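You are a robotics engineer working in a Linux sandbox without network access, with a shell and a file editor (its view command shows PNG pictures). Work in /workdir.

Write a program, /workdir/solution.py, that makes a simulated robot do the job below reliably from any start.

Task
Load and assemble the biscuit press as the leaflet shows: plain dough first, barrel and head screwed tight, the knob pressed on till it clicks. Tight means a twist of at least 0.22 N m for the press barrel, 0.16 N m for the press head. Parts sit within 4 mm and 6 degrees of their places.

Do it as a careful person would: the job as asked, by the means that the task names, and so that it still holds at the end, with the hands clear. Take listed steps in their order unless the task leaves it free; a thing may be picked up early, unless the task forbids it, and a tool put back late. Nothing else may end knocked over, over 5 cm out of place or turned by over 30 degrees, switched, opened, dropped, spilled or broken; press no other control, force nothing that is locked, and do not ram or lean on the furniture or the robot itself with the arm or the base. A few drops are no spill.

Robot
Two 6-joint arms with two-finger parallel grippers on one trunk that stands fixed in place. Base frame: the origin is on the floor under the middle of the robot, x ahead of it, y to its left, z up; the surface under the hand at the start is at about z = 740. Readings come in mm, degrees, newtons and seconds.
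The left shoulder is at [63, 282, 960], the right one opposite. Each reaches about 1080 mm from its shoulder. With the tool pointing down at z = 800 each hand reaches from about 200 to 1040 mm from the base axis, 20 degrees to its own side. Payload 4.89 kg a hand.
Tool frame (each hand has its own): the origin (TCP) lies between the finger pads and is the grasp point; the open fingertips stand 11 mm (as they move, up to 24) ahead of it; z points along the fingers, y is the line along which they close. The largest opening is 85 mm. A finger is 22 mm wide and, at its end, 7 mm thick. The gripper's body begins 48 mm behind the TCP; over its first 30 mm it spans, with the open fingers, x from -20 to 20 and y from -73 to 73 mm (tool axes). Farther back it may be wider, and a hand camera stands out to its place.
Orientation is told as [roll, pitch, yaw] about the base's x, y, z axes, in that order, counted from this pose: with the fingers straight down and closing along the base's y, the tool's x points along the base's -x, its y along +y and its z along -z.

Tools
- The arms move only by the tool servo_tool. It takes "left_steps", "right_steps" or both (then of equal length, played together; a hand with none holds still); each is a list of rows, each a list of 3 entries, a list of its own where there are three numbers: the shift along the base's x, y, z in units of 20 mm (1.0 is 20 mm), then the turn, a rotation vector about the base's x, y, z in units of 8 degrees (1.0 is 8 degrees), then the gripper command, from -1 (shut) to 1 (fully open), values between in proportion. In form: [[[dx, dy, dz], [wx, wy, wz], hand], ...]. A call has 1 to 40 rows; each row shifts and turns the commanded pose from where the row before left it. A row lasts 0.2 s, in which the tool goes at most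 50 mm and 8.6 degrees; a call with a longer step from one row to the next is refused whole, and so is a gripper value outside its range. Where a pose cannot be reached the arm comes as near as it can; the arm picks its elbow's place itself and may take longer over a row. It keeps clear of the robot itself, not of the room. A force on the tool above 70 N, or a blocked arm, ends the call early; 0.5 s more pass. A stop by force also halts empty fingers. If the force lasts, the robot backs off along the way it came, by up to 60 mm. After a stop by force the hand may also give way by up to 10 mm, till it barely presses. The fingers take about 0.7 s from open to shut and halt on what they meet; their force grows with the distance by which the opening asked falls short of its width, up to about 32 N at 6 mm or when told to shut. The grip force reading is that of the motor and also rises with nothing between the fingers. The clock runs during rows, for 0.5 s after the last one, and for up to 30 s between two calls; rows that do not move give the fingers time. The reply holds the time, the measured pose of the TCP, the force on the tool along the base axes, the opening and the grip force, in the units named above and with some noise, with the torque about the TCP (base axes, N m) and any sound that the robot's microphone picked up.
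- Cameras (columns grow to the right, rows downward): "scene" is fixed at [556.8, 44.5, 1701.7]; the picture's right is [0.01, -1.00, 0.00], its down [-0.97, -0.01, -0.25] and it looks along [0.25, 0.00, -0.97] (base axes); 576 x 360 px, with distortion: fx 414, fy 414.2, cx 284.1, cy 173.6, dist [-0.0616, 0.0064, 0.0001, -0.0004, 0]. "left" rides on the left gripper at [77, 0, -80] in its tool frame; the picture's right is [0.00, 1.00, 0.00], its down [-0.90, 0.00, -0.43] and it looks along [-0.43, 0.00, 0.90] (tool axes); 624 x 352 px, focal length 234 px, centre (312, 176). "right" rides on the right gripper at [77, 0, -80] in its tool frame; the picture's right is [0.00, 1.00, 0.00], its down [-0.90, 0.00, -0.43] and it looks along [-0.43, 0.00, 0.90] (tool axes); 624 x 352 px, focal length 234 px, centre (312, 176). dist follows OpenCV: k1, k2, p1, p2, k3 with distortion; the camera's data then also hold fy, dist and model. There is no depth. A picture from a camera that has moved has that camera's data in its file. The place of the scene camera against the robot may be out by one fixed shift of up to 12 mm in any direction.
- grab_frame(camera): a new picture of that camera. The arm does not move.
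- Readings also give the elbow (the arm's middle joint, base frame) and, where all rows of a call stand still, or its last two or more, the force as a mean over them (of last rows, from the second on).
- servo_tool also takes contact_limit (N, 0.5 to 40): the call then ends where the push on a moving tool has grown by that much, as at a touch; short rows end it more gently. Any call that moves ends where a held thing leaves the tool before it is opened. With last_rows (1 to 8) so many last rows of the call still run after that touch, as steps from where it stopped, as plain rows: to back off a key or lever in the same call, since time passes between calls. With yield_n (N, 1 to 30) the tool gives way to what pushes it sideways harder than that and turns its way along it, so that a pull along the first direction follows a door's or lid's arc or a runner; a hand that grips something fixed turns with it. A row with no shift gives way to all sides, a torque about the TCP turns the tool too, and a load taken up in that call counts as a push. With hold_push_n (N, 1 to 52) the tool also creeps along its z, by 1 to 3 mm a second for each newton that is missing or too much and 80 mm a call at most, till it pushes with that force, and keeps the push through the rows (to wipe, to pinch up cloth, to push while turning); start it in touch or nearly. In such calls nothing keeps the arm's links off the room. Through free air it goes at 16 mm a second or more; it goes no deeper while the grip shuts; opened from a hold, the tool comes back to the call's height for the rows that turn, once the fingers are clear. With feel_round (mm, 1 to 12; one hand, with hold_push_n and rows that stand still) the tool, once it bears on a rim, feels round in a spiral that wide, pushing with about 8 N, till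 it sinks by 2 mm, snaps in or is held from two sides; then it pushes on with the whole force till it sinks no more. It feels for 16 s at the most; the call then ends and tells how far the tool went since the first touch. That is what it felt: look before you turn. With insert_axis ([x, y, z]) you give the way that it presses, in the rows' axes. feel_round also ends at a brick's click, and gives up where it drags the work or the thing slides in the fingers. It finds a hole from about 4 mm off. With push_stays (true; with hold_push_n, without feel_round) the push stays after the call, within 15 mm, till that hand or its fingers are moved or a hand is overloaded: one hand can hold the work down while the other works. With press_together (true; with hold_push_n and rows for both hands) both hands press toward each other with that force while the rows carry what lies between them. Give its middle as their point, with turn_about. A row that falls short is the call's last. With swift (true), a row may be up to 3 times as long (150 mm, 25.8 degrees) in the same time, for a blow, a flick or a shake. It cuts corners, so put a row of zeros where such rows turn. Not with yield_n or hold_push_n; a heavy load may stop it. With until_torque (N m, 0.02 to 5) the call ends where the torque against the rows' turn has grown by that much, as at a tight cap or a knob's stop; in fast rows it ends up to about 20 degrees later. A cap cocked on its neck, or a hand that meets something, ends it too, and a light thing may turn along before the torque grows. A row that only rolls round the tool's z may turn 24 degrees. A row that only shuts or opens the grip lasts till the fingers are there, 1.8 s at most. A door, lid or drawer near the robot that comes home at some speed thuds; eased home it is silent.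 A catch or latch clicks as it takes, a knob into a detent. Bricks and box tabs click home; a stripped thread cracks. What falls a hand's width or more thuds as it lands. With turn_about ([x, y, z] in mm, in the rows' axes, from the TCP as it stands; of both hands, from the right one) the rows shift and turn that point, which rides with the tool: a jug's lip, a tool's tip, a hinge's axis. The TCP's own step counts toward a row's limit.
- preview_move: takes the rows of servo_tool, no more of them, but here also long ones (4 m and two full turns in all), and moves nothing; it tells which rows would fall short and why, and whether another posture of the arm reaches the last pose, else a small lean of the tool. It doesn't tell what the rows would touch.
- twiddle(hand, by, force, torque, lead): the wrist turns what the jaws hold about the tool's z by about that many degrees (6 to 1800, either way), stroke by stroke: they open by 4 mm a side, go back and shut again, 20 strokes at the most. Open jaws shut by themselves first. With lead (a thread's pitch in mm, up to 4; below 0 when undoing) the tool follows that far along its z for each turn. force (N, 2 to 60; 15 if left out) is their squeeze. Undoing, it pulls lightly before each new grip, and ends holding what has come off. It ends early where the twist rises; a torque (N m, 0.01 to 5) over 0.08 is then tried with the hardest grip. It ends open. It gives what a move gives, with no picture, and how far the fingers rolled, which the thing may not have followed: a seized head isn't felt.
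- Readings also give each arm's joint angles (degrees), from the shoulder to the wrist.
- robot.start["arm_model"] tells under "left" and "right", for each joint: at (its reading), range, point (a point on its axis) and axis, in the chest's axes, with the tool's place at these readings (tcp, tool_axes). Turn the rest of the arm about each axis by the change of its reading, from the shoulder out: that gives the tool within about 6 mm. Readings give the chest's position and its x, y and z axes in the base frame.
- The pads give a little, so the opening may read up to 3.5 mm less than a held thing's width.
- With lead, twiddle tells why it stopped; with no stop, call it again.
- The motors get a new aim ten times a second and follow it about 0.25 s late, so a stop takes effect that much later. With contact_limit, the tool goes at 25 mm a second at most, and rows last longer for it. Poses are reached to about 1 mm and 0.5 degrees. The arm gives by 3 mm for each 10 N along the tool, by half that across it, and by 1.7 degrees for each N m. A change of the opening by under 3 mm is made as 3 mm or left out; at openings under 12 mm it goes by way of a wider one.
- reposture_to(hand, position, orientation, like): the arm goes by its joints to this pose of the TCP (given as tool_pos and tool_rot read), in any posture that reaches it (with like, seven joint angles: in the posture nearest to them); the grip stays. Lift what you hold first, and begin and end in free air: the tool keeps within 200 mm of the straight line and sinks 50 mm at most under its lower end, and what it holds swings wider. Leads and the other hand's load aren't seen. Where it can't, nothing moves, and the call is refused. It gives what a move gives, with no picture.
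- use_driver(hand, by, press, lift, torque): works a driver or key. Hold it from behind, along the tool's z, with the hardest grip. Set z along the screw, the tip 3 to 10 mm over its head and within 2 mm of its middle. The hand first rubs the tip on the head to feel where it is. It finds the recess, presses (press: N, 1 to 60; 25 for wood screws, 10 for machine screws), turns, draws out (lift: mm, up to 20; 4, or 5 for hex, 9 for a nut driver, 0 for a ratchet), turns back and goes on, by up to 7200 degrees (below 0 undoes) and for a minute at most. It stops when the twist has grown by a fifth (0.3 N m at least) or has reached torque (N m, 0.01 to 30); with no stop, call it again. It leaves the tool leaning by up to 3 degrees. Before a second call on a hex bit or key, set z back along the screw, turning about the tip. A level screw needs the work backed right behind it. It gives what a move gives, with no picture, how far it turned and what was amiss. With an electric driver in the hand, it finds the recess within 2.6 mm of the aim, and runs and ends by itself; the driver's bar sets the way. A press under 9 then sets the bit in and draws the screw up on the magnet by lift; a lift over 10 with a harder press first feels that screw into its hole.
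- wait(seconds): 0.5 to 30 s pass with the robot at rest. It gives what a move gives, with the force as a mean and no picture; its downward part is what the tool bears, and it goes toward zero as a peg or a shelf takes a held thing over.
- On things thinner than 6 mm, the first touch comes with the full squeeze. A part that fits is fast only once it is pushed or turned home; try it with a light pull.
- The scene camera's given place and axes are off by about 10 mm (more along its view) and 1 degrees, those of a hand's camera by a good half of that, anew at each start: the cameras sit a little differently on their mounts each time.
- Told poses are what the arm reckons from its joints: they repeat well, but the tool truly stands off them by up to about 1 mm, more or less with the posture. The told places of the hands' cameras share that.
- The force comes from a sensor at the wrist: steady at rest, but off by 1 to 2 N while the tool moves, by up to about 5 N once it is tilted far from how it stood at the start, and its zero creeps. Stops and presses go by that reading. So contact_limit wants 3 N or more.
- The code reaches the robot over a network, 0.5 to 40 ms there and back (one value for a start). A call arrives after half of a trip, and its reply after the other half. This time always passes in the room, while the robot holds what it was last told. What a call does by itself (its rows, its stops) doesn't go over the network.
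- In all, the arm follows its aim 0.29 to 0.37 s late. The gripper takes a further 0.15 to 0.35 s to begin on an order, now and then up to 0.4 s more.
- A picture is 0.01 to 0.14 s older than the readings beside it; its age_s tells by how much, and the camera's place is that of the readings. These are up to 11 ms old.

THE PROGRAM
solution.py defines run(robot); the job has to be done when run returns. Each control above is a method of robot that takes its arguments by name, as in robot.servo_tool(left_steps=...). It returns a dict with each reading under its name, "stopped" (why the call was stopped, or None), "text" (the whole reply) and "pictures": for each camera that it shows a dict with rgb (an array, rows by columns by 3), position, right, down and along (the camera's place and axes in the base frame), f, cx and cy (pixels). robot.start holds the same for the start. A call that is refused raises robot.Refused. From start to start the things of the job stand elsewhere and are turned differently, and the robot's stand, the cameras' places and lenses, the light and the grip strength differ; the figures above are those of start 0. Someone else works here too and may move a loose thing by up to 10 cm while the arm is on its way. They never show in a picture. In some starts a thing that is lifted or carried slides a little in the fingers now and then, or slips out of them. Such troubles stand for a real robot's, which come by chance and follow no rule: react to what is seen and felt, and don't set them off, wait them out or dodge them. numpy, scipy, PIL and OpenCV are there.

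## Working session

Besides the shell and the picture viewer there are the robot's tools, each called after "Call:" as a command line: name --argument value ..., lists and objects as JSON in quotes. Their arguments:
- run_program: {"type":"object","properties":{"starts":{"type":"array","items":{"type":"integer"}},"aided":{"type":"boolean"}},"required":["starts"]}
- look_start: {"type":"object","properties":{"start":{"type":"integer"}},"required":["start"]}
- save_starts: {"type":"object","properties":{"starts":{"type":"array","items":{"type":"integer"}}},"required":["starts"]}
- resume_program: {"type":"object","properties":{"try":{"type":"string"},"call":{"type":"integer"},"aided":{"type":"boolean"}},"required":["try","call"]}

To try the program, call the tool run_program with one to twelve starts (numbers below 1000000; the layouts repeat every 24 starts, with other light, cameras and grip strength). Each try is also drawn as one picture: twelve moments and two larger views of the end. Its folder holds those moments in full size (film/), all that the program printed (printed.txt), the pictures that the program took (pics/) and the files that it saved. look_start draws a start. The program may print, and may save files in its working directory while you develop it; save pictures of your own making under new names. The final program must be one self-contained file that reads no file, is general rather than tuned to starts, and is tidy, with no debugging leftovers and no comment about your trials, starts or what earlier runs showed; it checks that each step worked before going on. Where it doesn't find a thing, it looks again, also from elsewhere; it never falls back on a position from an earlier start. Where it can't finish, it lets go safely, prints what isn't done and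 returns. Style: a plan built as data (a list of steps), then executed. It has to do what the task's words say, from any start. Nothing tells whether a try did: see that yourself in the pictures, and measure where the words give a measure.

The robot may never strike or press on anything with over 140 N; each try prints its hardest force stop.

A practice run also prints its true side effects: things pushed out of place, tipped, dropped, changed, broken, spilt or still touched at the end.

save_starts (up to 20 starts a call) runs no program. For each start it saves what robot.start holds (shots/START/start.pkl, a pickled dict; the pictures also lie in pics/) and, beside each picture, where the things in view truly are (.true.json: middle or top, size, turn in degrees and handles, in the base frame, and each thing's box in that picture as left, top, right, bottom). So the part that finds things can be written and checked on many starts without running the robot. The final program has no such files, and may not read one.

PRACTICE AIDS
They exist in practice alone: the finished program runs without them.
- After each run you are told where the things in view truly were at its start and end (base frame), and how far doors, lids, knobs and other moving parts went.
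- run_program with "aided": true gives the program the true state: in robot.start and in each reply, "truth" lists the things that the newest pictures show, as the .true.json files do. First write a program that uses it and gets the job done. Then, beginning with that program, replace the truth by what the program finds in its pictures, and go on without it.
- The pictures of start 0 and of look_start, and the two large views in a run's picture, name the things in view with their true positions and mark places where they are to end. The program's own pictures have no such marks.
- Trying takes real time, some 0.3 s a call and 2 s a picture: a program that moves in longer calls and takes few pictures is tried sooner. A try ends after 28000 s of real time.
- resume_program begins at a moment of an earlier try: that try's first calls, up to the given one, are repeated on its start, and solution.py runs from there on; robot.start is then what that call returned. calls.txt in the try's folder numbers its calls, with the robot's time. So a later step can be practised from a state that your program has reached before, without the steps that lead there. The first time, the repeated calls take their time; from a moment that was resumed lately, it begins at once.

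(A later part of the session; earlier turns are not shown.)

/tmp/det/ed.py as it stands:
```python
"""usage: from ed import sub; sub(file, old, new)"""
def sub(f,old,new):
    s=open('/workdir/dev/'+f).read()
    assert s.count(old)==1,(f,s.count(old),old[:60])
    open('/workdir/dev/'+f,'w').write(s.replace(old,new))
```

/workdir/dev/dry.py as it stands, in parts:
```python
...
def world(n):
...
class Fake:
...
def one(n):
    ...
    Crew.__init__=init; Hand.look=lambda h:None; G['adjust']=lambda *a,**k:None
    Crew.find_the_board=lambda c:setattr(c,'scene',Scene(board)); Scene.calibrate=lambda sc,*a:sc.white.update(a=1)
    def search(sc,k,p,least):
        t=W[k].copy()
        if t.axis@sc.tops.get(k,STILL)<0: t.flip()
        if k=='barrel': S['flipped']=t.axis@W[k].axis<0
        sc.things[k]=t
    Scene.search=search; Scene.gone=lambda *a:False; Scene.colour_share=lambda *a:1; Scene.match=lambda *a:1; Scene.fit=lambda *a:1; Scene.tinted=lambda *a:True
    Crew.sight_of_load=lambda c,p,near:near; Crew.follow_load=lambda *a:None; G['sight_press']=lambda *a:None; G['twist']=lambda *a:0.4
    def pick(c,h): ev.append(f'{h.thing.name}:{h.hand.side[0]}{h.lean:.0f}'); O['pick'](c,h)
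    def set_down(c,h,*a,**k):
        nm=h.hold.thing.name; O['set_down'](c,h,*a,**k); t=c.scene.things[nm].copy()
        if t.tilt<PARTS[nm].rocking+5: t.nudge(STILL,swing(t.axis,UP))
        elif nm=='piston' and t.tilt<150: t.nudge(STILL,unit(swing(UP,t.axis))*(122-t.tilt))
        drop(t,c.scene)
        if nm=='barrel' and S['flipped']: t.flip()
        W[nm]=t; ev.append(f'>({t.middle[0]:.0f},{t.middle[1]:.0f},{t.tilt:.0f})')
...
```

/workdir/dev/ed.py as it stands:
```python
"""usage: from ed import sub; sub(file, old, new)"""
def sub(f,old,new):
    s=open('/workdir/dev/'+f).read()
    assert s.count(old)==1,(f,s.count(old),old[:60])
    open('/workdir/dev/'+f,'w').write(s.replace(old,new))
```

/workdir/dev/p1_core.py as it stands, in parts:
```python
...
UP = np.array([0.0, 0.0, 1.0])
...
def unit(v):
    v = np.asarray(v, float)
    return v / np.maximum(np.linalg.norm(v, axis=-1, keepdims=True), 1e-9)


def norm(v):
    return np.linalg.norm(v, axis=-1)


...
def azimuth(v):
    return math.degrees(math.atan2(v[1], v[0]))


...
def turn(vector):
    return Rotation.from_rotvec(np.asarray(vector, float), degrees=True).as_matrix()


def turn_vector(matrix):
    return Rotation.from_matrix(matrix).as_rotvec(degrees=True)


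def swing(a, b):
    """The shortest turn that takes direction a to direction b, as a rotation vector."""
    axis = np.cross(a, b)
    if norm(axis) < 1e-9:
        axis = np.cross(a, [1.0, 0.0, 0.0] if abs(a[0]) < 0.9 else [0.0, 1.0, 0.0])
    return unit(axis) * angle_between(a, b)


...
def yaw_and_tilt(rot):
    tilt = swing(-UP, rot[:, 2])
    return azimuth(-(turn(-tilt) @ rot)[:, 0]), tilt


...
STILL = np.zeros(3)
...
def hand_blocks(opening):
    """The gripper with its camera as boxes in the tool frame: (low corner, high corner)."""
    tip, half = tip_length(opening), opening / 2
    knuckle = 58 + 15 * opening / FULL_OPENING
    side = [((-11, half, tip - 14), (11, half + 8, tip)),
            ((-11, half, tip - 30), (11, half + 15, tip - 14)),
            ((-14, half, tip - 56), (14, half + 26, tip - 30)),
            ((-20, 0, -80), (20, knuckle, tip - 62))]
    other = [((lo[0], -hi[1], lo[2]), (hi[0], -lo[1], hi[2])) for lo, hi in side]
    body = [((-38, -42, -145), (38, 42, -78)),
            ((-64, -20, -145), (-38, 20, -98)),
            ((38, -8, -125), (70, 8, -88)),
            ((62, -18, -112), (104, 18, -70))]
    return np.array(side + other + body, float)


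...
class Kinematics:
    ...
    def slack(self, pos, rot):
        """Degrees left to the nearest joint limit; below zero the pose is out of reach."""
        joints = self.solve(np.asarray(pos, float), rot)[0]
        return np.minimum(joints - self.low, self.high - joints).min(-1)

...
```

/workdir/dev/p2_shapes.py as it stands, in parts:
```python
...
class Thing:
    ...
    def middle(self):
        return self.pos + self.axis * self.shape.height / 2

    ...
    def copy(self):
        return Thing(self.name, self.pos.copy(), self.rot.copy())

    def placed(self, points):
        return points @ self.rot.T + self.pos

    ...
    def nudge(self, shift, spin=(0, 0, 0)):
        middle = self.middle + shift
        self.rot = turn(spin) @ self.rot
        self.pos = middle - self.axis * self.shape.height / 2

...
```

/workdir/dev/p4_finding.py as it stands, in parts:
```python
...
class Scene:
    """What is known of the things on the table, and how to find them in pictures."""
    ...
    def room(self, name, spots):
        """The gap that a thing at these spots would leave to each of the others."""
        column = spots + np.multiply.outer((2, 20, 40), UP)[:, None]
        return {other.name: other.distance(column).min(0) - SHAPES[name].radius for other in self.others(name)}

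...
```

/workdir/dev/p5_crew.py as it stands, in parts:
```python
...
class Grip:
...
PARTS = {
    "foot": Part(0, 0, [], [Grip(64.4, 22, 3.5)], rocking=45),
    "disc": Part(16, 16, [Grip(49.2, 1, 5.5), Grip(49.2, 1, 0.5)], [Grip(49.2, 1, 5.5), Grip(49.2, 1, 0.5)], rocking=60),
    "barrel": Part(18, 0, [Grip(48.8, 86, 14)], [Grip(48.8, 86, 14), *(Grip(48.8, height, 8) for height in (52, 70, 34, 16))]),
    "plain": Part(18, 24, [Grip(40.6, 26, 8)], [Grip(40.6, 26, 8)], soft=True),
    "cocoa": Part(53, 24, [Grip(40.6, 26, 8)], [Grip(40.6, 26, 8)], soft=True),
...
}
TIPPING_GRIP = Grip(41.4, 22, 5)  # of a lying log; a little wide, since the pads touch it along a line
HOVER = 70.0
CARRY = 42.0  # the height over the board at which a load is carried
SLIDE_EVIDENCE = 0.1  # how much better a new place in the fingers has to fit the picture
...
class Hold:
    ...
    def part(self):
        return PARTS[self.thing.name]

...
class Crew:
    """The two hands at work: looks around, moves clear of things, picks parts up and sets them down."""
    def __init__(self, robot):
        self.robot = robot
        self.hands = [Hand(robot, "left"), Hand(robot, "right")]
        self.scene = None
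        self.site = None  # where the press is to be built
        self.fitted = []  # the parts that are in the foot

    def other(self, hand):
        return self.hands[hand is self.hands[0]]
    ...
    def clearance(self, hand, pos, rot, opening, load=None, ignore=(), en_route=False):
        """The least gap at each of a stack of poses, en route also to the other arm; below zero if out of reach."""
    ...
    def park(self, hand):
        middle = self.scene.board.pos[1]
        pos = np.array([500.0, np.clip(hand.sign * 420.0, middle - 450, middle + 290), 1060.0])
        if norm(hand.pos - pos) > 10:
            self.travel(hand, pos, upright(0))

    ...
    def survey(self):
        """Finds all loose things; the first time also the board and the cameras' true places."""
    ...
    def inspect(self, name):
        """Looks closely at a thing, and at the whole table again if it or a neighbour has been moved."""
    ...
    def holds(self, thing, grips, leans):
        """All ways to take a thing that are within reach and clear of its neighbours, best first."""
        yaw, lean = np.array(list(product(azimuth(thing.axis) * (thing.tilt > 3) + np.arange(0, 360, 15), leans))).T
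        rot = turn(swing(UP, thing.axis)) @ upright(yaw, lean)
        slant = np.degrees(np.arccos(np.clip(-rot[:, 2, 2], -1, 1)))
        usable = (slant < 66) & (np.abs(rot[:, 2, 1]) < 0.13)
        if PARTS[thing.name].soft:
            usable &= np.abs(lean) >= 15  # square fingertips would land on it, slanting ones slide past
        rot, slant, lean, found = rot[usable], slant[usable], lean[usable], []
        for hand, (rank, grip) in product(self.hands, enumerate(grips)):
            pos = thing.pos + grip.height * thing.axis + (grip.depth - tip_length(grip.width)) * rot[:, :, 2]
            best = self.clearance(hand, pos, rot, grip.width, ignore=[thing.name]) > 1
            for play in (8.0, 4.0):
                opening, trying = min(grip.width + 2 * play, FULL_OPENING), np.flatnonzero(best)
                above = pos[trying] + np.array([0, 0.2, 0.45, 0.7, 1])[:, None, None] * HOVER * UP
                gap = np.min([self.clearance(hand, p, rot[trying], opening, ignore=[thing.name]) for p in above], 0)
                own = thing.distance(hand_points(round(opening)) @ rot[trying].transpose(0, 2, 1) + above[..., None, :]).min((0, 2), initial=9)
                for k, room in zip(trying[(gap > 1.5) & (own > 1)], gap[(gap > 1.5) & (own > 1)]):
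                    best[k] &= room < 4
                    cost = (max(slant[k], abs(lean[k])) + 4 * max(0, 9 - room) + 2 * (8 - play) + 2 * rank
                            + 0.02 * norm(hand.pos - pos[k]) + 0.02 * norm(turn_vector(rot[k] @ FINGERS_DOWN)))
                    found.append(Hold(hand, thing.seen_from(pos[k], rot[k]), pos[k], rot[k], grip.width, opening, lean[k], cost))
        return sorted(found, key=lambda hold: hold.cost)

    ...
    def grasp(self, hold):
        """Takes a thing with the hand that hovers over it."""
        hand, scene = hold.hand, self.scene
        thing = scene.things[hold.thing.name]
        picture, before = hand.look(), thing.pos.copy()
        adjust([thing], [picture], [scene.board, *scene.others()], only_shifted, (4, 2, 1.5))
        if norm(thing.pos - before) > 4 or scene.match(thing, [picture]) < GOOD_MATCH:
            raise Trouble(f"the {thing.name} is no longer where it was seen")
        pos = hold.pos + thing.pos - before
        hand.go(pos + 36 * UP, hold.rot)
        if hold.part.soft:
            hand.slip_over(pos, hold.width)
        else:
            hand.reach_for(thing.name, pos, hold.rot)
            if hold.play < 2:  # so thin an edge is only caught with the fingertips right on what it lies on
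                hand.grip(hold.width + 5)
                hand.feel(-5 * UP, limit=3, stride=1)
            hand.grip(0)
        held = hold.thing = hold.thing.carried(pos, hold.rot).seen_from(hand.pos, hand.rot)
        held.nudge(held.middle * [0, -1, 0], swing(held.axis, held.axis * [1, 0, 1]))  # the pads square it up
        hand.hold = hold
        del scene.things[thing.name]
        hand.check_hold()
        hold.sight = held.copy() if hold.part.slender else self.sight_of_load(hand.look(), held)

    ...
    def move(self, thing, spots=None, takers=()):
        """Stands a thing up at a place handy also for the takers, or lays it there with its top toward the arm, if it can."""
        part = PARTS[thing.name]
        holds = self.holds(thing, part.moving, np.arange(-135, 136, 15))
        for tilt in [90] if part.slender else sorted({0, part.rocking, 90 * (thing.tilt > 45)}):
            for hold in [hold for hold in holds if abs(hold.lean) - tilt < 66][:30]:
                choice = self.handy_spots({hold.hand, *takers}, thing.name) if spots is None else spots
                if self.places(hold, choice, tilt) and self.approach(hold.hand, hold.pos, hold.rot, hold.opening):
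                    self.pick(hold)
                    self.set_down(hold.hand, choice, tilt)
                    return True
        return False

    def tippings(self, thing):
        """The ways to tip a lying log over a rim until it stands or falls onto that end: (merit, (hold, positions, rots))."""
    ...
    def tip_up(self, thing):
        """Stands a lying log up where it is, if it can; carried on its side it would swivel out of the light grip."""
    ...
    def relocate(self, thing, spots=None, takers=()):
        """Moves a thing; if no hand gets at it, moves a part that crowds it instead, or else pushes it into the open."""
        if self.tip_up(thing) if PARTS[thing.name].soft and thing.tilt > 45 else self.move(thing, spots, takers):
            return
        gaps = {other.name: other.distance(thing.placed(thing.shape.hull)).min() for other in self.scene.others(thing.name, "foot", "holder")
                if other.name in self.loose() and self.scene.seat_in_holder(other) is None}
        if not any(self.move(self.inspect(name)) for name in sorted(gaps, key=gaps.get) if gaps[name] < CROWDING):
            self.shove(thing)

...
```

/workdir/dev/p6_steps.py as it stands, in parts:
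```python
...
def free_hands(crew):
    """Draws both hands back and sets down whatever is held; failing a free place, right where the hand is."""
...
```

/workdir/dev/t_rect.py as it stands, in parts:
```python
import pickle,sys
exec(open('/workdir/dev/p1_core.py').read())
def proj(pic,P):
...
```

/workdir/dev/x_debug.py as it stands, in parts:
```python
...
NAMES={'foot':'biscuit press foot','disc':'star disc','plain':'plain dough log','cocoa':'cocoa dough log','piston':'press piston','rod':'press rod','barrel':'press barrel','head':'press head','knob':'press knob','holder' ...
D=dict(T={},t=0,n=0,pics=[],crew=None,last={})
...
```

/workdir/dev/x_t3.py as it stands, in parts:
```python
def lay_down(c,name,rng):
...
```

```bash
cd /workdir/dev; cat > /tmp/e.py <<'EOF'
from ed import sub
sub('p1_core.py','''            ((-64, -20, -145), (-38, 20, -98)),''','''            ((-64, -20, -145), (-38, 20, -82)),''')
sub('p5_crew.py','''        self.fitted = []  # the parts that are in the foot
''','''        self.fitted = []  # the parts that are in the foot
        self.tried = []  # the holds begun so far; one that has failed is not the first choice again
''')
sub('p5_crew.py','''                    cost = (max(slant[k], abs(lean[k])) + 4 * max(0, 9 - room) + 2 * (8 - play) + 2 * rank
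''','''                    repeats = sum(norm(old.pos - pos[k]) < 25 and norm(turn_vector(old.rot @ rot[k].T)) < 25 for old in self.tried)
                    cost = (max(slant[k], abs(lean[k])) + 4 * max(0, 9 - room) + 2 * (8 - play) + 2 * rank + 10 * repeats
''')
sub('p5_crew.py','''        thing = scene.things[hold.thing.name]
        picture, before''','''        thing = scene.things[hold.thing.name]
        self.tried.append(hold)
        picture, before''')
EOF
PYTHONPATH=. python /tmp/e.py; time python dry.py -v 121 126 207 208 252
```

```text
121 FAIL picks 4 foot 756,-31 22s slack -1 hands (26, 'tighten the barrel') | no tip plain | shove plain | load the plain dough: there is no way to take the plain
    cocoa:r15 >(729,-175,0) foot:r0 >(756,-31,0) disc:l0 barrel:l0 [r az115 z801] tip False shove[  7. -26.   0.] tip False shove[  7. -26.   0.] tip False shove[  7. -26.   0.] tip False tip False tip False tip False tip False tip False tip False tip False
126 FAIL picks 7 foot 706,101 83s slack -4 hands (26, 'tighten the barrel') | screw the barrel on: the barrel takes no thread | no tip plain | shove plain | load the plain dough: the plain does not stay upright
    foot:l0 >(706,101,0) disc:l0 barrel:r45 >(706,-199,180) barrel:r0 >(706,-199,180) barrel:r-120 >(706,-199,90) barrel:r-45 >(706,-199,0) barrel:r0 [r az120 z801] tip False shove[-19.  19.   0.] tip False shove[ 19. -19.   0.] tip False shove[-19.  19.   0.] tip False shove[ 19. -19.   0.] tip False shove[-19.  19.   0.] tip False shove[ 19. -19.   0.] tip False shove[-19.  19.   0.] tip False shove[ 19. -19.   0.] tip False shove[-19.  19.   0.] tip False shove[ 19. -19.   0.] tip False shove[-19.  19.   0.] tip False shove[ 19. -19.   0.] tip False shove[-19.  19.   0.] tip False shove[ 19. -19.   0.]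 tip False shove[-19.  19.   0.] tip False shove[ 19. -19.   0.] tip False shove[-19.  19.   0.] tip False shove[ 19. -19.   0.] tip False shove[-19.  19.   0.] tip False shove[ 19. -19.   0.] tip False shove[-19.  19.   0.] tip False shove[ 19. -19.   0.] tip False shove[-19.  19.   0.] tip False shove[ 19. -19.   0.] tip False shove[-19.  19.   0.] tip False shove[ 19. -19.   0.] tip False shove[-19.  19.   0.] tip False shove[ 19. -19.   0.] tip False shove[-19.  19.   0.] tip False shove[ 19. -19.   0.] tip False shove[-19.  19.   0.] tip False shove[ 19. -19.   0.] tip False shove[-19.  19.   0.] tip False shove[ 19. -19.   0.] tip False shove[-19.  19.   0.] tip False shove[ 19. -19.   0.] tip False shove[-19.  19.   0.] tip False shove[ 19. -19.   0.] tip False shove[-19.  19.   0.] tip False shove[ 19. -19.   0.] tip False shove[-19.  19.   0.] tip False shove[ 19. -19.   0.] tip False shove[-19.  19.   0.] tip False shove[ 19. -19.   0.] tip False shove[-19.  19.   0.] tip False shove[ 19. -19.   0.] tip False shove[-19.  19.   0.] tip False shove[ 19. -19.   0.]
207 FAIL picks 7 foot 757,2 80s slack 2 hands (26, 'tighten the barrel') | screw the barrel on: the barrel takes no thread | no tip plain | shove plain | load the plain dough: the plain does not stay upright
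    barrel:r45 >(749,-299,180) foot:r0 >(757,2,0) disc:l0 barrel:r0 >(874,-172,180) barrel:r120 >(874,-172,90) barrel:r45 >(874,-172,0) barrel:r0 [r az85 z815] tip False shove[-50.   0.   0.] tip False shove[50.  0.  0.] tip False shove[-50.   0.   0.] tip False shove[50.  0.  0.] tip False shove[-50.   0.   0.] tip False shove[50.  0.  0.] tip False shove[-50.   0.   0.] tip False shove[50.  0.  0.] tip False shove[-50.   0.   0.] tip False shove[50.  0.  0.] tip False shove[-50.   0.   0.] tip False shove[50.  0.  0.] tip False shove[-50.   0.   0.] tip False shove[50.  0.  0.] tip False shove[-50.   0.   0.] tip False shove[50.  0.  0.] tip False shove[-50.   0.   0.] tip False shove[50.  0.  0.] tip False shove[-50.   0.   0.] tip False shove[50.  0.  0.] tip False shove[-50.   0.   0.] tip False shove[50.  0.  0.] tip False shove[-50.   0.   0.] tip False shove[50.  0.  0.] tip False shove[-50.   0.   0.] tip False shove[50.  0.  0.] tip False shove[-50.   0.   0.] tip False shove[50.  0.  0.] tip False shove[-50.   0.   0.] tip False shove[50.  0.  0.] tip False shove[-50.   0.   0.] tip False shove[50.  0.  0.] tip False shove[-50.   0.   0.] tip False shove[50.  0.  0.] tip False shove[-50.   0.   0.] tip False shove[50.  0.  0.] tip False shove[-50.   0.   0.] tip False shove[50.  0.  0.] tip False shove[-50.   0.   0.] tip False shove[50.  0.  0.] tip False shove[-50.   0.   0.] tip False shove[50.  0.  0.] tip False shove[-50.   0.   0.] tip False shove[50.  0.  0.] tip False shove[-50.   0.   0.] tip False shove[50.  0.  0.] tip False shove[-50.   0.   0.] tip False shove[50.  0.  0.]
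208 FAIL picks 4 foot 776,-5 9s slack -3 hands (26, 'tighten the barrel') | load the plain dough: one.<locals>.<lambda>() got an unexpected keyword argument 'but'
    foot:r0 >(776,-5,0) disc:l0 barrel:l0 [r az110 z801] plain:r16
252 FAIL picks 4 foot 753,29 24s slack -3 hands (26, 'tighten the barrel') | no tip plain | shove plain | load the plain dough: there is no way to take the plain
    head:l0 >(736,222,0) foot:r0 >(753,29,0) disc:l0 barrel:l0 [l az-105 z801] tip False shove[19. 19.  0.] tip False shove[  7. -26.   0.] tip False shove[  7. -26.   0.] tip False shove[ 7. 26.  0.] tip False tip False tip False tip False tip False tip False tip False tip False
real	1m56.577s
user	3m33.580s
sys	0m1.031s
```

```bash
cd /workdir/dev; sed -i "s/G\['sight_press'\]=lambda \*a:None/G['sight_press']=lambda *a,**k:None/" dry.py; cat > t_tipmap.py <<'EOF'
from dry import *
def crew_of(n):
    st,board,W=world(n); rb=Fake(st); c=Crew(rb); c.scene=Scene(board); return c,W
def row(args):
    n,x=args; c,W=crew_of(n); out=''
    for y in range(280,-281,-80):
        s=''
        for a in (0,45,90,135):
            t=Thing('plain',STILL.copy(),turn(a*UP)@turn([0,90,0])); t.nudge(c.scene.board.placed(np.array([x,y,32.]))-t.middle); c.scene.things={'plain':t}
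            s+='#' if next(c.tippings(t),None) else '.'
        out+=s+' '
    return f'{x:5d} {c.scene.board.pos[0]+x:.0f} {out}'
if __name__=='__main__':
    for n in map(int,sys.argv[1:]):
        c,W=crew_of(n); print(n,c.scene.board.pos.round(),W['plain'].middle.round(),round(azimuth(W['plain'].axis)),round(W['plain'].tilt), (W['plain'].middle-c.scene.board.pos).round(),W['cocoa'].middle.round(),round(azimuth(W['cocoa'].axis)),round(W['cocoa'].tilt))
        for r in Pool(2).map(row,[(n,x) for x in (140,110,70,0,-70,-135)]): print(r)
EOF
time python t_tipmap.py 121 126 207 208 252
```

```text
121 [855. -17. 740.] [979.  98. 772.] 11 90 [124. 115.  32.] [764. -30. 770.] 0 0
  140 995 .... .... .... .... .... .... .... .... 
  110 965 .... .... .... .... .... .... .... .... 
   70 925 .... .... .... .... .... .... ..#. ..#. 
    0 855 .##. .##. .##. .... ..## .### .### .### 
  -70 785 ##.. ###. #### #### #### #### #### #### 
 -135 720 #... ###. #### #### #### #### #### ###. 
126 [805.  45. 740.] [921. 302. 772.] -64 90 [116. 257.  32.] [686. -16. 770.] 0 0
  140 945 .... .... .... .... .... .... .... .... 
  110 915 .... .... .... .... .... .... .... ..#. 
   70 875 .##. .### .##. .... .... .... ..## .### 
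    0 805 ###. ###. .### #### .### #### .### #### 
  -70 735 ##.. #### #### #### #### #### #### #### 
 -135 670 #... #### #### #### #### #### #### ###. 
207 [858. -37. 740.] [778. 234. 772.] -99 90 [-80. 271.  32.] [941. -35. 770.] 0 0
  140 998 .... .... .... .... .... .... .... .... 
  110 968 .... .... .... .... .... .... .... .... 
   70 928 .... .... .... .... .... .... .... ..#. 
    0 858 .##. .##. .#.. .... ..## .### .### .### 
  -70 788 ##.. ###. #### .### #### #### #### #### 
 -135 723 #... #### #### #### #### #### #### ###. 
208 [791.  47. 740.] [681. -31. 770.] 0 0 [-110.  -78.   30.] [ 897. -217.  772.] -120 93
  140 931 .... .... .... .... .... .... .... .... 
  110 901 .##. .#.. ..#. .... .... .... ..#. ..## 
   70 861 .##. .### .### .##. .... ..## .### .### 
    0 791 ###. ###. .### #### .### #### .### #### 
  -70 721 ##.. #### #### #### #### #### #### #### 
 -135 656 #... #### #### #### #### #### #### ###. 
252 [854.  78. 740.] [952.  43. 772.] -87 90 [ 98. -35.  32.] [772. -76. 770.] 0 0
  140 994 .... .... .... .... .... .... .... .... 
  110 964 .... .... .... .... .... .... .... .... 
   70 924 .... .... .... .... .... .... .... ..#. 
    0 854 .##. .### .### .##. .#.. ...# .### .### 
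  -70 784 ##.. #### #### #### #### #### #### #### 
 -135 719 #... #### #### #### #### #### #### ###. 
real	0m14.362s
user	0m24.366s
sys	0m0.937s
```

```bash
cd /workdir/dev; cat > t_tipdbg.py <<'EOF'
from t_tipmap import *
c,W=crew_of(121); sc=c.scene
for x,y,a in ((0,120,0),(70,120,0),(70,120,90),(70,-40,45)):
    t=Thing('plain',STILL.copy(),turn(a*UP)@turn([0,90,0])); t.nudge(sc.board.placed(np.array([x,y,32.]))-t.middle); sc.things={'plain':t}
    print('==',t.middle.round(),a)
    for flip in (0,1):
        log=t.copy()
        if flip: log.flip()
        spin=swing(log.axis,UP); rim=log.pos-20*np.cross(unit(spin),log.axis); turns=turn(np.linspace(STILL,spin,13))
        for h in c.holds(log,[TIPPING_GRIP],np.arange(-75,76,15)):
            pos,rot=rim+turns@(h.pos-rim),turns@h.rot
            print(' flip',flip,h.hand.side[0],h.lean,'yaw',round(yaw_and_tilt(h.rot)[0]),'slack',h.hand.kin.slack(pos,rot).round().astype(int),'gap',c.clearance(h.hand,pos,rot,41,ignore=['plain']).round().astype(int))
EOF
python t_tipdbg.py
```

```text
== [857. 103. 772.] 0
 flip 1 l -45.0 yaw 0 slack [ 46  46  45  44  44  37  25   4 -16 -16 -16 -16 -16] gap [ 30  30  30  30  30  30  30  30 -99 -99 -99 -99 -99]
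 flip 1 r -45.0 yaw 0 slack [ 40  37  31  22   8 -16 -16 -16 -16 -16 -16 -16 -16] gap [ 30  30  30  30  30 -99 -99 -99 -99 -99 -99 -99 -99]
 flip 1 l 45.0 yaw -180 slack [  3   3   4   4   4   4   3   3 -16 -16 -16 -16 -16] gap [ 30  30  30  30  30  30  30  30 -99 -99 -99 -99 -99]
 flip 1 r 45.0 yaw -180 slack [ 14  16  17  17   8 -16 -16 -16 -16 -16 -16 -16 -16] gap [ 30  30  30  30  30 -99 -99 -99 -99 -99 -99 -99 -99]
 flip 1 l -60.0 yaw 0 slack [ 45  44  44  39  27  10 -16 -16 -16 -16 -16 -16 -16] gap [ 30  30  30  30  30  30 -99 -99 -99 -99 -99 -99 -99]
 flip 1 r -60.0 yaw 0 slack [ 33  24  12 -16 -16 -16 -16 -16 -16 -16 -16 -16 -16] gap [ 30  30  30 -99 -99 -99 -99 -99 -99 -99 -99 -99 -99]
 flip 1 l 60.0 yaw -180 slack [  4   4   4   4   4   3 -16 -16 -16 -16 -16 -16 -16] gap [ 30  30  30  30  30  30 -99 -99 -99 -99 -99 -99 -99]
 flip 1 r 60.0 yaw -180 slack [ 17  17  12 -16 -16 -16 -16 -16 -16 -16 -16 -16 -16] gap [ 30  30  30 -99 -99 -99 -99 -99 -99 -99 -99 -99 -99]
 flip 1 l -75.0 yaw 0 slack [ 44  41  30  14 -16 -16 -16 -16 -16 -16 -16 -16 -16] gap [ 30  30  30  30 -99 -99 -99 -99 -99 -99 -99 -99 -99]
 flip 1 r -75.0 yaw 0 slack [ 15 -15 -16 -16 -16 -16 -16 -16 -16 -16 -16 -16 -16] gap [ 30 -99 -99 -99 -99 -99 -99 -99 -99 -99 -99 -99 -99]
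 flip 1 l 75.0 yaw -180 slack [  4   4   4   3 -16 -16 -16 -16 -16 -16 -16 -16 -16] gap [ 30  30  30  30 -99 -99 -99 -99 -99 -99 -99 -99 -99]
 flip 1 r 75.0 yaw -180 slack [ 15 -15 -16 -16 -16 -16 -16 -16 -16 -16 -16 -16 -16] gap [ 30 -99 -99 -99 -99 -99 -99 -99 -99 -99 -99 -99 -99]
== [927. 102. 772.] 0
 flip 1 l -45.0 yaw 0 slack [ 45  44  44  37  26  10 -16 -16 -16 -16 -16 -16 -16] gap [ 30  30  30  30  30  30 -99 -99 -99 -99 -99 -99 -99]
 flip 1 r -45.0 yaw 0 slack [ 21  15   3 -16 -16 -16 -16 -16 -16 -16 -16 -16 -16] gap [ 30  30  30 -99 -99 -99 -99 -99 -99 -99 -99 -99 -99]
 flip 1 l 45.0 yaw -180 slack [  2   2   3   3   3   3 -16 -16 -16 -16 -16 -16 -16] gap [ 30  30  30  30  30  30 -99 -99 -99 -99 -99 -99 -99]
 flip 1 r 45.0 yaw -180 slack [ 12  14   3 -16 -16 -16 -16 -16 -16 -16 -16 -16 -16] gap [ 30  30  30 -99 -99 -99 -99 -99 -99 -99 -99 -99 -99]
 flip 1 l -60.0 yaw 0 slack [ 44  39  29  14 -16 -16 -16 -16 -16 -16 -16 -16 -16] gap [ 30  30  30  30 -99 -99 -99 -99 -99 -99 -99 -99 -99]
 flip 1 r -60.0 yaw 0 slack [  7 -16 -16 -16 -16 -16 -16 -16 -16 -16 -16 -16 -16] gap [ 30 -99 -99 -99 -99 -99 -99 -99 -99 -99 -99 -99 -99]
 flip 1 l 60.0 yaw -180 slack [  3   3   3   3 -16 -16 -16 -16 -16 -16 -16 -16 -16] gap [ 30  30  30  30 -99 -99 -99 -99 -99 -99 -99 -99 -99]
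 flip 1 r 60.0 yaw -180 slack [  7 -16 -16 -16 -16 -16 -16 -16 -16 -16 -16 -16 -16] gap [ 30 -99 -99 -99 -99 -99 -99 -99 -99 -99 -99 -99 -99]
 flip 1 l -75.0 yaw 0 slack [ 31  17 -16 -16 -16 -16 -16 -16 -16 -16 -16 -16 -16] gap [ 30  30 -99 -99 -99 -99 -99 -99 -99 -99 -99 -99 -99]
 flip 1 l 75.0 yaw -180 slack [  3   3 -16 -16 -16 -16 -16 -16 -16 -16 -16 -16 -16] gap [ 30  30 -99 -99 -99 -99 -99 -99 -99 -99 -99 -99 -99]
== [927. 102. 772.] 90
 flip 0 l 45.0 yaw 90 slack [ 25  23  19  15   9  -1 -16 -16 -16 -16 -16 -16 -16] gap [ 30  30  30  30  30 -99 -99 -99 -99 -99 -99 -99 -99]
 flip 0 l -45.0 yaw -90 slack [ 25  23  19  15   9  -1 -16 -16 -16 -16 -16 -16 -16] gap [ 30  30  30  30  30 -99 -99 -99 -99 -99 -99 -99 -99]
 flip 0 l 60.0 yaw 90 slack [ 20  16  10   2 -16 -16 -16 -16 -16 -16 -16 -16 -16] gap [ 30  30  30  30 -99 -99 -99 -99 -99 -99 -99 -99 -99]
 flip 0 l -60.0 yaw -90 slack [ 20  16  10   2 -16 -16 -16 -16 -16 -16 -16 -16 -16] gap [ 30  30  30  30 -99 -99 -99 -99 -99 -99 -99 -99 -99]
 flip 0 l 30.0 yaw 90 slack [ 18  26  24  22  19  14   7  -4 -16 -16 -16 -16 -16] gap [  9  28  30  30  30  30  30 -99 -99 -99 -99 -99 -99]
 flip 0 l 75.0 yaw 90 slack [ 12   4 -16 -16 -16 -16 -16 -16 -16 -16 -16 -16 -16] gap [ 30  30 -99 -99 -99 -99 -99 -99 -99 -99 -99 -99 -99]
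 flip 0 l -75.0 yaw -90 slack [ 12   4 -16 -16 -16 -16 -16 -16 -16 -16 -16 -16 -16] gap [ 30  30 -99 -99 -99 -99 -99 -99 -99 -99 -99 -99 -99]
== [924. -58. 772.] 45
 flip 1 r -45.0 yaw 45 slack [ 37  39  40  32  20  -2 -16 -16 -16 -16 -16 -16 -16] gap [ 30  30  30  30  30 -99 -99 -99 -99 -99 -99 -99 -99]
 flip 1 r 45.0 yaw -135 slack [ 20  21  22  23  20  -2 -16 -16 -16 -16 -16 -16 -16] gap [ 30  30  30  30  30 -99 -99 -99 -99 -99 -99 -99 -99]
 flip 1 r -60.0 yaw 45 slack [ 40  34  23   5 -16 -16 -16 -16 -16 -16 -16 -16 -16] gap [ 30  30  30  30 -99 -99 -99 -99 -99 -99 -99 -99 -99]
 flip 1 r 60.0 yaw -135 slack [ 23  23  23   5 -16 -16 -16 -16 -16 -16 -16 -16 -16] gap [ 30  30  30  30 -99 -99 -99 -99 -99 -99 -99 -99 -99]
 flip 1 r -75.0 yaw 45 slack [ 25   9 -16 -16 -16 -16 -16 -16 -16 -16 -16 -16 -16] gap [ 30  30 -99 -99 -99 -99 -99 -99 -99 -99 -99 -99 -99]
 flip 1 r 30.0 yaw -135 slack [ 14  17  19  21  22  22  17 -16 -16 -16 -16 -16 -16] gap [  5  30  30  30  30  30  30 -99 -99 -99 -99 -99 -99]
 flip 1 r 75.0 yaw -135 slack [ 23   9 -16 -16 -16 -16 -16 -16 -16 -16 -16 -16 -16] gap [ 30  30 -99 -99 -99 -99 -99 -99 -99 -99 -99 -99 -99]
```

```bash
cd /workdir/dev; cat x_t3.py build.sh; ls ../runs | tail -32 | tr '\n' ' '; grep -h "pick plain\|pick cocoa\|TROUBLE\|tipped\|set down\|result\|##" ../runs/086*/log.txt | cut -c1-150 | head -50
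```

```text
def lay_down(c,name,rng):
    t=c.inspect(name); hs=[h for h in c.holds(t,[Grip(40.6,26,4)],[-30,30,-45,45]) if h.hand.side=='right']; rng.shuffle(hs)
    for hold in hs:
        d=unit(hold.rot[:,2]*[1,1,0]); rim=t.pos+19.5*d; turns=turn(np.linspace(STILL,swing(UP,d),13))
        pos,rot=rim+turns@(hold.pos-rim),turns@hold.rot; body=rim+(t.placed(t.shape.hull)-rim)@turns.transpose(0,2,1)
        if c.scene.gap(body,[name],20).min()>6 and (c.scene.floor(body,-5)==t.pos[2].round()).all() and c.clearance(hold.hand,pos,rot,hold.opening,ignore=[name]).min()>4 and c.approach(hold.hand,hold.pos,hold.rot,hold.opening):
            c.grasp(hold)
            h=hold.hand
            for p,r in zip(pos+h.pos-pos[0],rot): h.go(p,r)
            c.put_off(h); return
def _run(robot):
    c=Crew(robot); c.survey(); rng=np.random.default_rng(int(robot.start['pictures']['left']['rgb'].sum())); out=[]
    for name in ('cocoa','plain','plain','cocoa'):
        try:
            if c.inspect(name).tilt<45: lay_down(c,name,rng)
            t=c.inspect(name); a=D['T'][NAMES[name]]['tilt']; r=t.tilt>45 and c.tip_up(t); t=c.inspect(name)
            out.append((name,a,r,D['T'][NAMES[name]]['tilt']))
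        except Trouble as e:
            out.append(str(e)); free_hands(c); c.survey()
    print(out)
    for h in c.hands: c.park(h)
#!/bin/bash
cd /workdir/dev
if [ "$1" = final ]; then cat p[0-9]_*.py > ../solution.py; else cat p[0-9]_*.py x_debug.py $1 > ../solution.py; fi
python -m py_compile ../solution.py && wc -l ../solution.py
078_start88 079_start136 080_start136 081_start136 082_start16 082_start40 082_start64 082_start88 083_start16 084_start16 085_start64 086_start136 086_start16 086_start40 086_start88 087_start136 088_start136 088_start16 088_start64 088_start88 089_start240 089_start241 089_start242 089_start243 089_start244 089_start245 089_start246 089_start247 089_start248 089_start249 089_start250 089_start251 [62 t126] pick cocoa right [884.19, -277.24, 773.58] yaw 91 slant 45 lean 45.0 open 57.2 cost 48.22
[138 t216] tipped cocoa True
[161 t261] pick plain right [674.47, -24.97, 794.08] yaw -45 slant 30 lean 30.0 open 56.6 cost 32.02
[227 t340] pick plain right [691.51, -44.42, 785.53] yaw -43 slant 45 lean -45.0 open 57.2 cost 47.47
[429 t581] tipped plain True
[453 t623] pick plain right [721.77, -74.34, 785.6] yaw -41 slant 45 lean -45.0 open 57.2 cost 47.39
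[532 t715] tipped plain True
[558 t761] pick cocoa right [889.05, -348.62, 779.13] yaw 105 slant 45 lean 45.0 open 56.6 cost 48.33
[651 t878] pick cocoa right [867.47, -277.13, 773.52] yaw 106 slant 45 lean 45.0 open 57.2 cost 48.44
[735 t978] tipped cocoa True
[62 t127] pick cocoa right [884.16, -277.4, 773.4] yaw 91 slant 44 lean 45.0 open 57.2 cost 48.21
[106 t176] tipped cocoa True
[129 t223] pick plain right [671.85, -21.95, 791.13] yaw 135 slant 45 lean -45.0 open 56.6 cost 48.78
[198 t312] pick plain right [691.08, -42.55, 785.22] yaw -44 slant 45 lean -45.0 open 57.2 cost 47.5
[352 t498] tipped plain True
[374 t539] pick plain right [723.5, -74.06, 785.4] yaw -45 slant 45 lean -45.0 open 57.2 cost 47.45
[451 t634] tipped plain True
[474 t678] pick cocoa right [881.94, -323.76, 779.12] yaw 105 slant 45 lean -45.0 open 56.6 cost 48.27
[568 t802] pick cocoa right [898.95, -393.54, 773.43] yaw 104 slant 45 lean -45.0 open 57.2 cost 48.51
[645 t895] tipped cocoa True
[60 t123] pick cocoa right [884.48, -277.62, 773.45] yaw 92 slant 45 lean 45.0 open 57.2 cost 48.24
[104 t172] tipped cocoa True
[128 t218] pick plain right [674.87, -25.04, 794.07] yaw -45 slant 30 lean 30.0 open 56.6 cost 32.0
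[191 t296] pick plain right [691.11, -42.88, 785.54] yaw -44 slant 45 lean -45.0 open 57.2 cost 47.44
[361 t500] tipped plain True
[382 t540] pick plain right [743.64, -88.2, 791.12] yaw -30 slant 45 lean -45.0 open 56.6 cost 47.22
[594 t791] pick plain right [677.14, -50.03, 785.6] yaw -30 slant 45 lean -45.0 open 57.2 cost 47.22
[655 t859] tipped plain True
[678 t902] pick cocoa right [885.69, -324.96, 782.07] yaw -90 slant 30 lean 30.0 open 56.6 cost 32.88
[739 t980] pick cocoa right [885.11, -349.27, 773.46] yaw 91 slant 45 lean 45.0 open 57.2 cost 48.22
[799 t1048] tipped cocoa True
[63 t124] pick cocoa right [884.44, -277.56, 773.36] yaw 91 slant 44 lean 45.0 open 57.2 cost 48.22
[147 t218] tipped cocoa True
[171 t264] pick plain right [674.24, -19.46, 791.12] yaw -60 slant 45 lean 45.0 open 56.6 cost 47.51
[242 t349] pick plain right [688.7, -45.84, 785.37] yaw -58 slant 45 lean -45.0 open 57.2 cost 47.66
[413 t547] tipped plain True
[435 t587] pick plain right [708.75, -79.16, 785.44] yaw -58 slant 45 lean -45.0 open 57.2 cost 47.56
[519 t680] tipped plain True
[543 t723] pick cocoa right [812.56, -311.85, 782.07] yaw -105 slant 30 lean 30.0 open 56.6 cost 33.19
[612 t802] pick cocoa right [805.06, -336.86, 773.31] yaw 75 slant 45 lean 45.0 open 57.2 cost 48.27
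[688 t889] tipped cocoa True
```

```bash
cd /workdir/dev; cat > /tmp/e.py <<'EOF'
from ed import sub
sub('p5_crew.py','''TIPPING_GRIP = Grip(41.4, 22, 5)  # of a lying log; a little wide, since the pads touch it along a line
''','''TIPPING_GRIP = Grip(41.4, 22, 5)  # of a lying log; a little wide, since the pads touch it along a line
BALANCED_GRIP = Grip(41.4, 17.5, 5)  # the same at its middle, where it does not swivel when it is carried
''')
sub('p5_crew.py','''        holds = self.holds(thing, part.moving, np.arange(-135, 136, 15))
        for tilt in [90] if part.slender else''','''        limp = part.soft and thing.tilt > 45
        holds = self.holds(thing, [BALANCED_GRIP] if limp else part.moving, np.arange(-135, 136, 15))
        for tilt in [90] if part.slender or limp else''')
sub('p5_crew.py','''        if self.tip_up(thing) if PARTS[thing.name].soft and thing.tilt > 45 else self.move(thing, spots, takers):''',
'''        if (PARTS[thing.name].soft and thing.tilt > 45 and self.tip_up(thing)) or self.move(thing, spots, takers):''')
EOF
PYTHONPATH=. python /tmp/e.py
cat > x_t4.py <<'EOF'
exec(open('/dev/null').read())
EOF
sed -n '1,11p' x_t3.py > x_t4.py; cat >> x_t4.py <<'EOF'
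def _run(robot):
    c=Crew(robot); c.survey(); rng=np.random.default_rng(int(robot.start['pictures']['left']['rgb'].sum())); out=[]
    for name in ('cocoa','plain','plain','cocoa','plain'):
        try:
            if c.inspect(name).tilt<45: lay_down(c,name,rng)
            t=c.inspect(name); a=D['T'][NAMES[name]]; spots=c.scene.spots(name); room=np.min(list(c.scene.room(name,spots).values()),0)
            spots=spots[(room>35)&(np.abs(norm(spots-t.pos)-170)<40)&(spots[:,0]<830)&(np.abs(spots[:,1]-c.scene.board.pos[1])<230)]; rng.shuffle(spots)
            r=t.tilt>45 and c.move(t,spots[:10]); b=c.scene.things[name].middle; t=c.inspect(name); o=D['T'][NAMES[name]]
            out.append((name,a['tilt'],r,o['tilt'],round(norm((b-o['centre'])[:2]))))
        except Trouble as e:
            out.append(str(e)); free_hands(c); c.survey()
    print(out)
    for h in c.hands: c.park(h)
EOF
head -12 x_t4.py | tail -3; ./build.sh x_t4.py
```

```text
            c.put_off(h); return
def _run(robot):
def _run(robot):Sorry: IndentationError: expected an indented block after function definition on line 2193 (solution.py, line 2194)
```

```bash
cd /workdir/dev; sed -i '11d' x_t4.py; ./build.sh x_t4.py
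```

```text
2205 ../solution.py
```

Call:
run_program --starts '[16,40,3,5]' --aided true

```text
start 16: the program ran to its end; ended at 791 s after 548 calls; force stops 0; side effects: none; picture: runs/090_start16/film.png
truly, at the start (base frame, mm): biscuit press foot middle [833.0, 12.0, 765.0], turned 94.0 degrees; star disc middle [832.0, 237.0, 793.0], turned -90.0 degrees; plain dough log middle [681.0, -32.0, 769.0], turned 32.0 degrees; cocoa dough log middle [885.0, -299.0, 759.0], turned -160.0 degrees; press piston middle [757.0, -266.0, 760.0], turned -120.0 degrees; press rod middle [832.0, 167.0, 813.0], turned -90.0 degrees; press barrel middle [752.0, 117.0, 802.0], turned -90.0 degrees; press head middle [915.0, 110.0, 765.0], turned 12.0 degrees; press knob middle [858.0, -199.0, 764.0], turned -145.0 degrees; beech holder middle [832.0, 207.0, 772.0], turned -90.0 degrees; green prep board middle [791.0, 47.0, 746.0], turned -90.0 degrees
truly, at the end (base frame, mm): biscuit press foot middle [833.0, 12.0, 765.0], turned 94.0 degrees; star disc middle [832.0, 237.0, 793.0], turned -90.0 degrees; plain dough log middle [680.0, -138.0, 771.0], turned 44.0 degrees; cocoa dough log middle [753.0, -53.0, 771.0], turned -63.0 degrees; press piston middle [757.0, -266.0, 760.0], turned -120.0 degrees; press rod middle [832.0, 167.0, 813.0], turned -90.0 degrees; press barrel middle [752.0, 117.0, 802.0], turned -90.0 degrees; press head middle [915.0, 110.0, 765.0], turned 12.0 degrees; press knob middle [858.0, -199.0, 764.0], turned -145.0 degrees
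truly, parts that move: door lever turns from 0 (shut) to 40 (open) degrees: -0 at the start, -0 to -0 on the way, -0 at the end
[('cocoa', 93, True, 0, 47), ('plain', 93, True, 93, 1), ('plain', 93, True, 93, 1), ('cocoa', 93, True, 93, 1), ('plain', 93, True, 93, 1)]

start 40: the program ran to its end; ended at 673 s after 446 calls; force stops 0; side effects: none; picture: runs/090_start40/film.png
truly, at the start (base frame, mm): biscuit press foot middle [833.0, 12.0, 765.0], turned 94.0 degrees; star disc middle [832.0, 237.0, 793.0], turned -90.0 degrees; plain dough log middle [681.0, -32.0, 769.0], turned 32.0 degrees; cocoa dough log middle [885.0, -299.0, 759.0], turned -160.0 degrees; press piston middle [757.0, -266.0, 760.0], turned -120.0 degrees; press rod middle [832.0, 167.0, 813.0], turned -90.0 degrees; press barrel middle [752.0, 117.0, 802.0], turned -90.0 degrees; press head middle [915.0, 110.0, 765.0], turned 12.0 degrees; press knob middle [858.0, -199.0, 764.0], turned -145.0 degrees; beech holder middle [832.0, 207.0, 772.0], turned -90.0 degrees; green prep board middle [791.0, 47.0, 746.0], turned -90.0 degrees
truly, at the end (base frame, mm): biscuit press foot middle [833.0, 12.0, 765.0], turned 94.0 degrees; star disc middle [832.0, 237.0, 793.0], turned -90.0 degrees; plain dough log middle [670.0, -135.0, 771.0], turned -57.0 degrees; cocoa dough log middle [756.0, -170.0, 771.0], turned 139.0 degrees; press piston middle [757.0, -266.0, 760.0], turned -120.0 degrees; press rod middle [832.0, 167.0, 813.0], turned -90.0 degrees; press barrel middle [752.0, 117.0, 802.0], turned -90.0 degrees; press head middle [915.0, 110.0, 765.0], turned 12.0 degrees; press knob middle [858.0, -199.0, 764.0], turned -145.0 degrees
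[('cocoa', 93, True, 93, 4), ('plain', 0, False, 0, 1), 'the plain is not between the fingers', ('cocoa', 93, False, 93, 0), ('plain', 93, True, 93, 3)]

start 3: the program ran to its end; ended at 626 s after 435 calls; force stops 0; side effects: none; picture: runs/090_start3/film.png
truly, at the start (base frame, mm): biscuit press foot middle [844.0, -47.0, 765.0], turned -91.0 degrees; star disc middle [887.0, 182.0, 793.0], turned -91.0 degrees; plain dough log middle [965.0, -69.0, 769.0], turned -92.0 degrees; cocoa dough log middle [726.0, 6.0, 769.0], turned -122.0 degrees; press piston middle [753.0, -92.0, 765.0], turned 93.0 degrees; press rod middle [886.0, 112.0, 813.0], turned -91.0 degrees; press barrel middle [805.0, 63.0, 802.0], turned -91.0 degrees; press head middle [974.0, 7.0, 765.0], turned -55.0 degrees; press knob middle [910.0, -285.0, 764.0], turned -25.0 degrees; door lever middle [539.0, 622.0, 1021.0], turned to -0.0 degrees (shut 0.0, open 40.0); beech holder middle [887.0, 152.0, 772.0], turned -91.0 degrees
truly, at the end (base frame, mm): biscuit press foot middle [844.0, -47.0, 765.0], turned -91.0 degrees; star disc middle [887.0, 182.0, 793.0], turned -91.0 degrees; plain dough log middle [965.0, -69.0, 769.0], turned -92.0 degrees; cocoa dough log middle [728.0, 209.0, 771.0], turned 133.0 degrees; press piston middle [753.0, -92.0, 765.0], turned 93.0 degrees; press rod middle [886.0, 112.0, 813.0], turned -91.0 degrees; press barrel middle [805.0, 63.0, 802.0], turned -91.0 degrees; press head middle [974.0, 7.0, 765.0], turned -55.0 degrees; press knob middle [910.0, -285.0, 764.0], turned -25.0 degrees; door lever middle [539.0, 622.0, 1021.0], turned to -0.0 degrees (shut 0.0, open 40.0); door middle [250.0, 622.0, 999.0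], turned to 0.0 degrees (shut 0.0, open 100.0)
truly, parts that move: door lever turns from 0 (shut) to 40 (open) degrees: -0 at the start, -0 to -0 on the way, -0 at the end; door turns from 0 (shut) to 100 (open) degrees: 0 at the start, 0 to 0 on the way, 0 at the end
['the cocoa is not between the fingers', ('plain', 0, False, 0, 1), ('plain', 0, False, 0, 1), ('cocoa', 93, True, 93, 4), ('plain', 0, False, 0, 1)]

start 5: the program ran to its end; ended at 354 s after 187 calls; force stops 0; side effects: none; picture: runs/090_start5/film.png
truly, at the start (base frame, mm): biscuit press foot middle [804.0, -121.0, 765.0], turned 120.0 degrees; star disc middle [865.0, 157.0, 793.0], turned -92.0 degrees; plain dough log middle [741.0, 183.0, 769.0], turned 105.0 degrees; cocoa dough log middle [927.0, -281.0, 769.0], turned 159.0 degrees; press piston middle [926.0, -175.0, 765.0], turned 51.0 degrees; press rod middle [862.0, 87.0, 813.0], turned -92.0 degrees; press barrel middle [774.0, 17.0, 776.0], turned -2.0 degrees; press head middle [695.0, -212.0, 765.0], turned 178.0 degrees; press knob middle [857.0, -264.0, 764.0], turned 146.0 degrees; door lever middle [489.0, 622.0, 1021.0], turned to -0.0 degrees (shut 0.0, open 40.0)
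truly, at the end (base frame, mm): biscuit press foot middle [804.0, -121.0, 765.0], turned 120.0 degrees; star disc middle [865.0, 157.0, 793.0], turned -92.0 degrees; plain dough log middle [741.0, 183.0, 769.0], turned 105.0 degrees; cocoa dough log middle [927.0, -281.0, 769.0], turned 159.0 degrees; press piston middle [926.0, -175.0, 765.0], turned 51.0 degrees; press rod middle [862.0, 87.0, 813.0], turned -92.0 degrees; press barrel middle [774.0, 17.0, 776.0], turned -2.0 degrees; press head middle [695.0, -212.0, 765.0], turned 178.0 degrees; press knob middle [857.0, -264.0, 764.0], turned 146.0 degrees
truly, parts that move: door lever turns from 0 (shut) to 40 (open) degrees: -0 at the start, -0 to -0 on the way, -0 at the end
[('cocoa', 0, False, 0, 0), ('plain', 0, False, 0, 1), ('plain', 0, False, 0, 1), ('cocoa', 0, False, 0, 0), ('plain', 0, False, 0, 1)]
```

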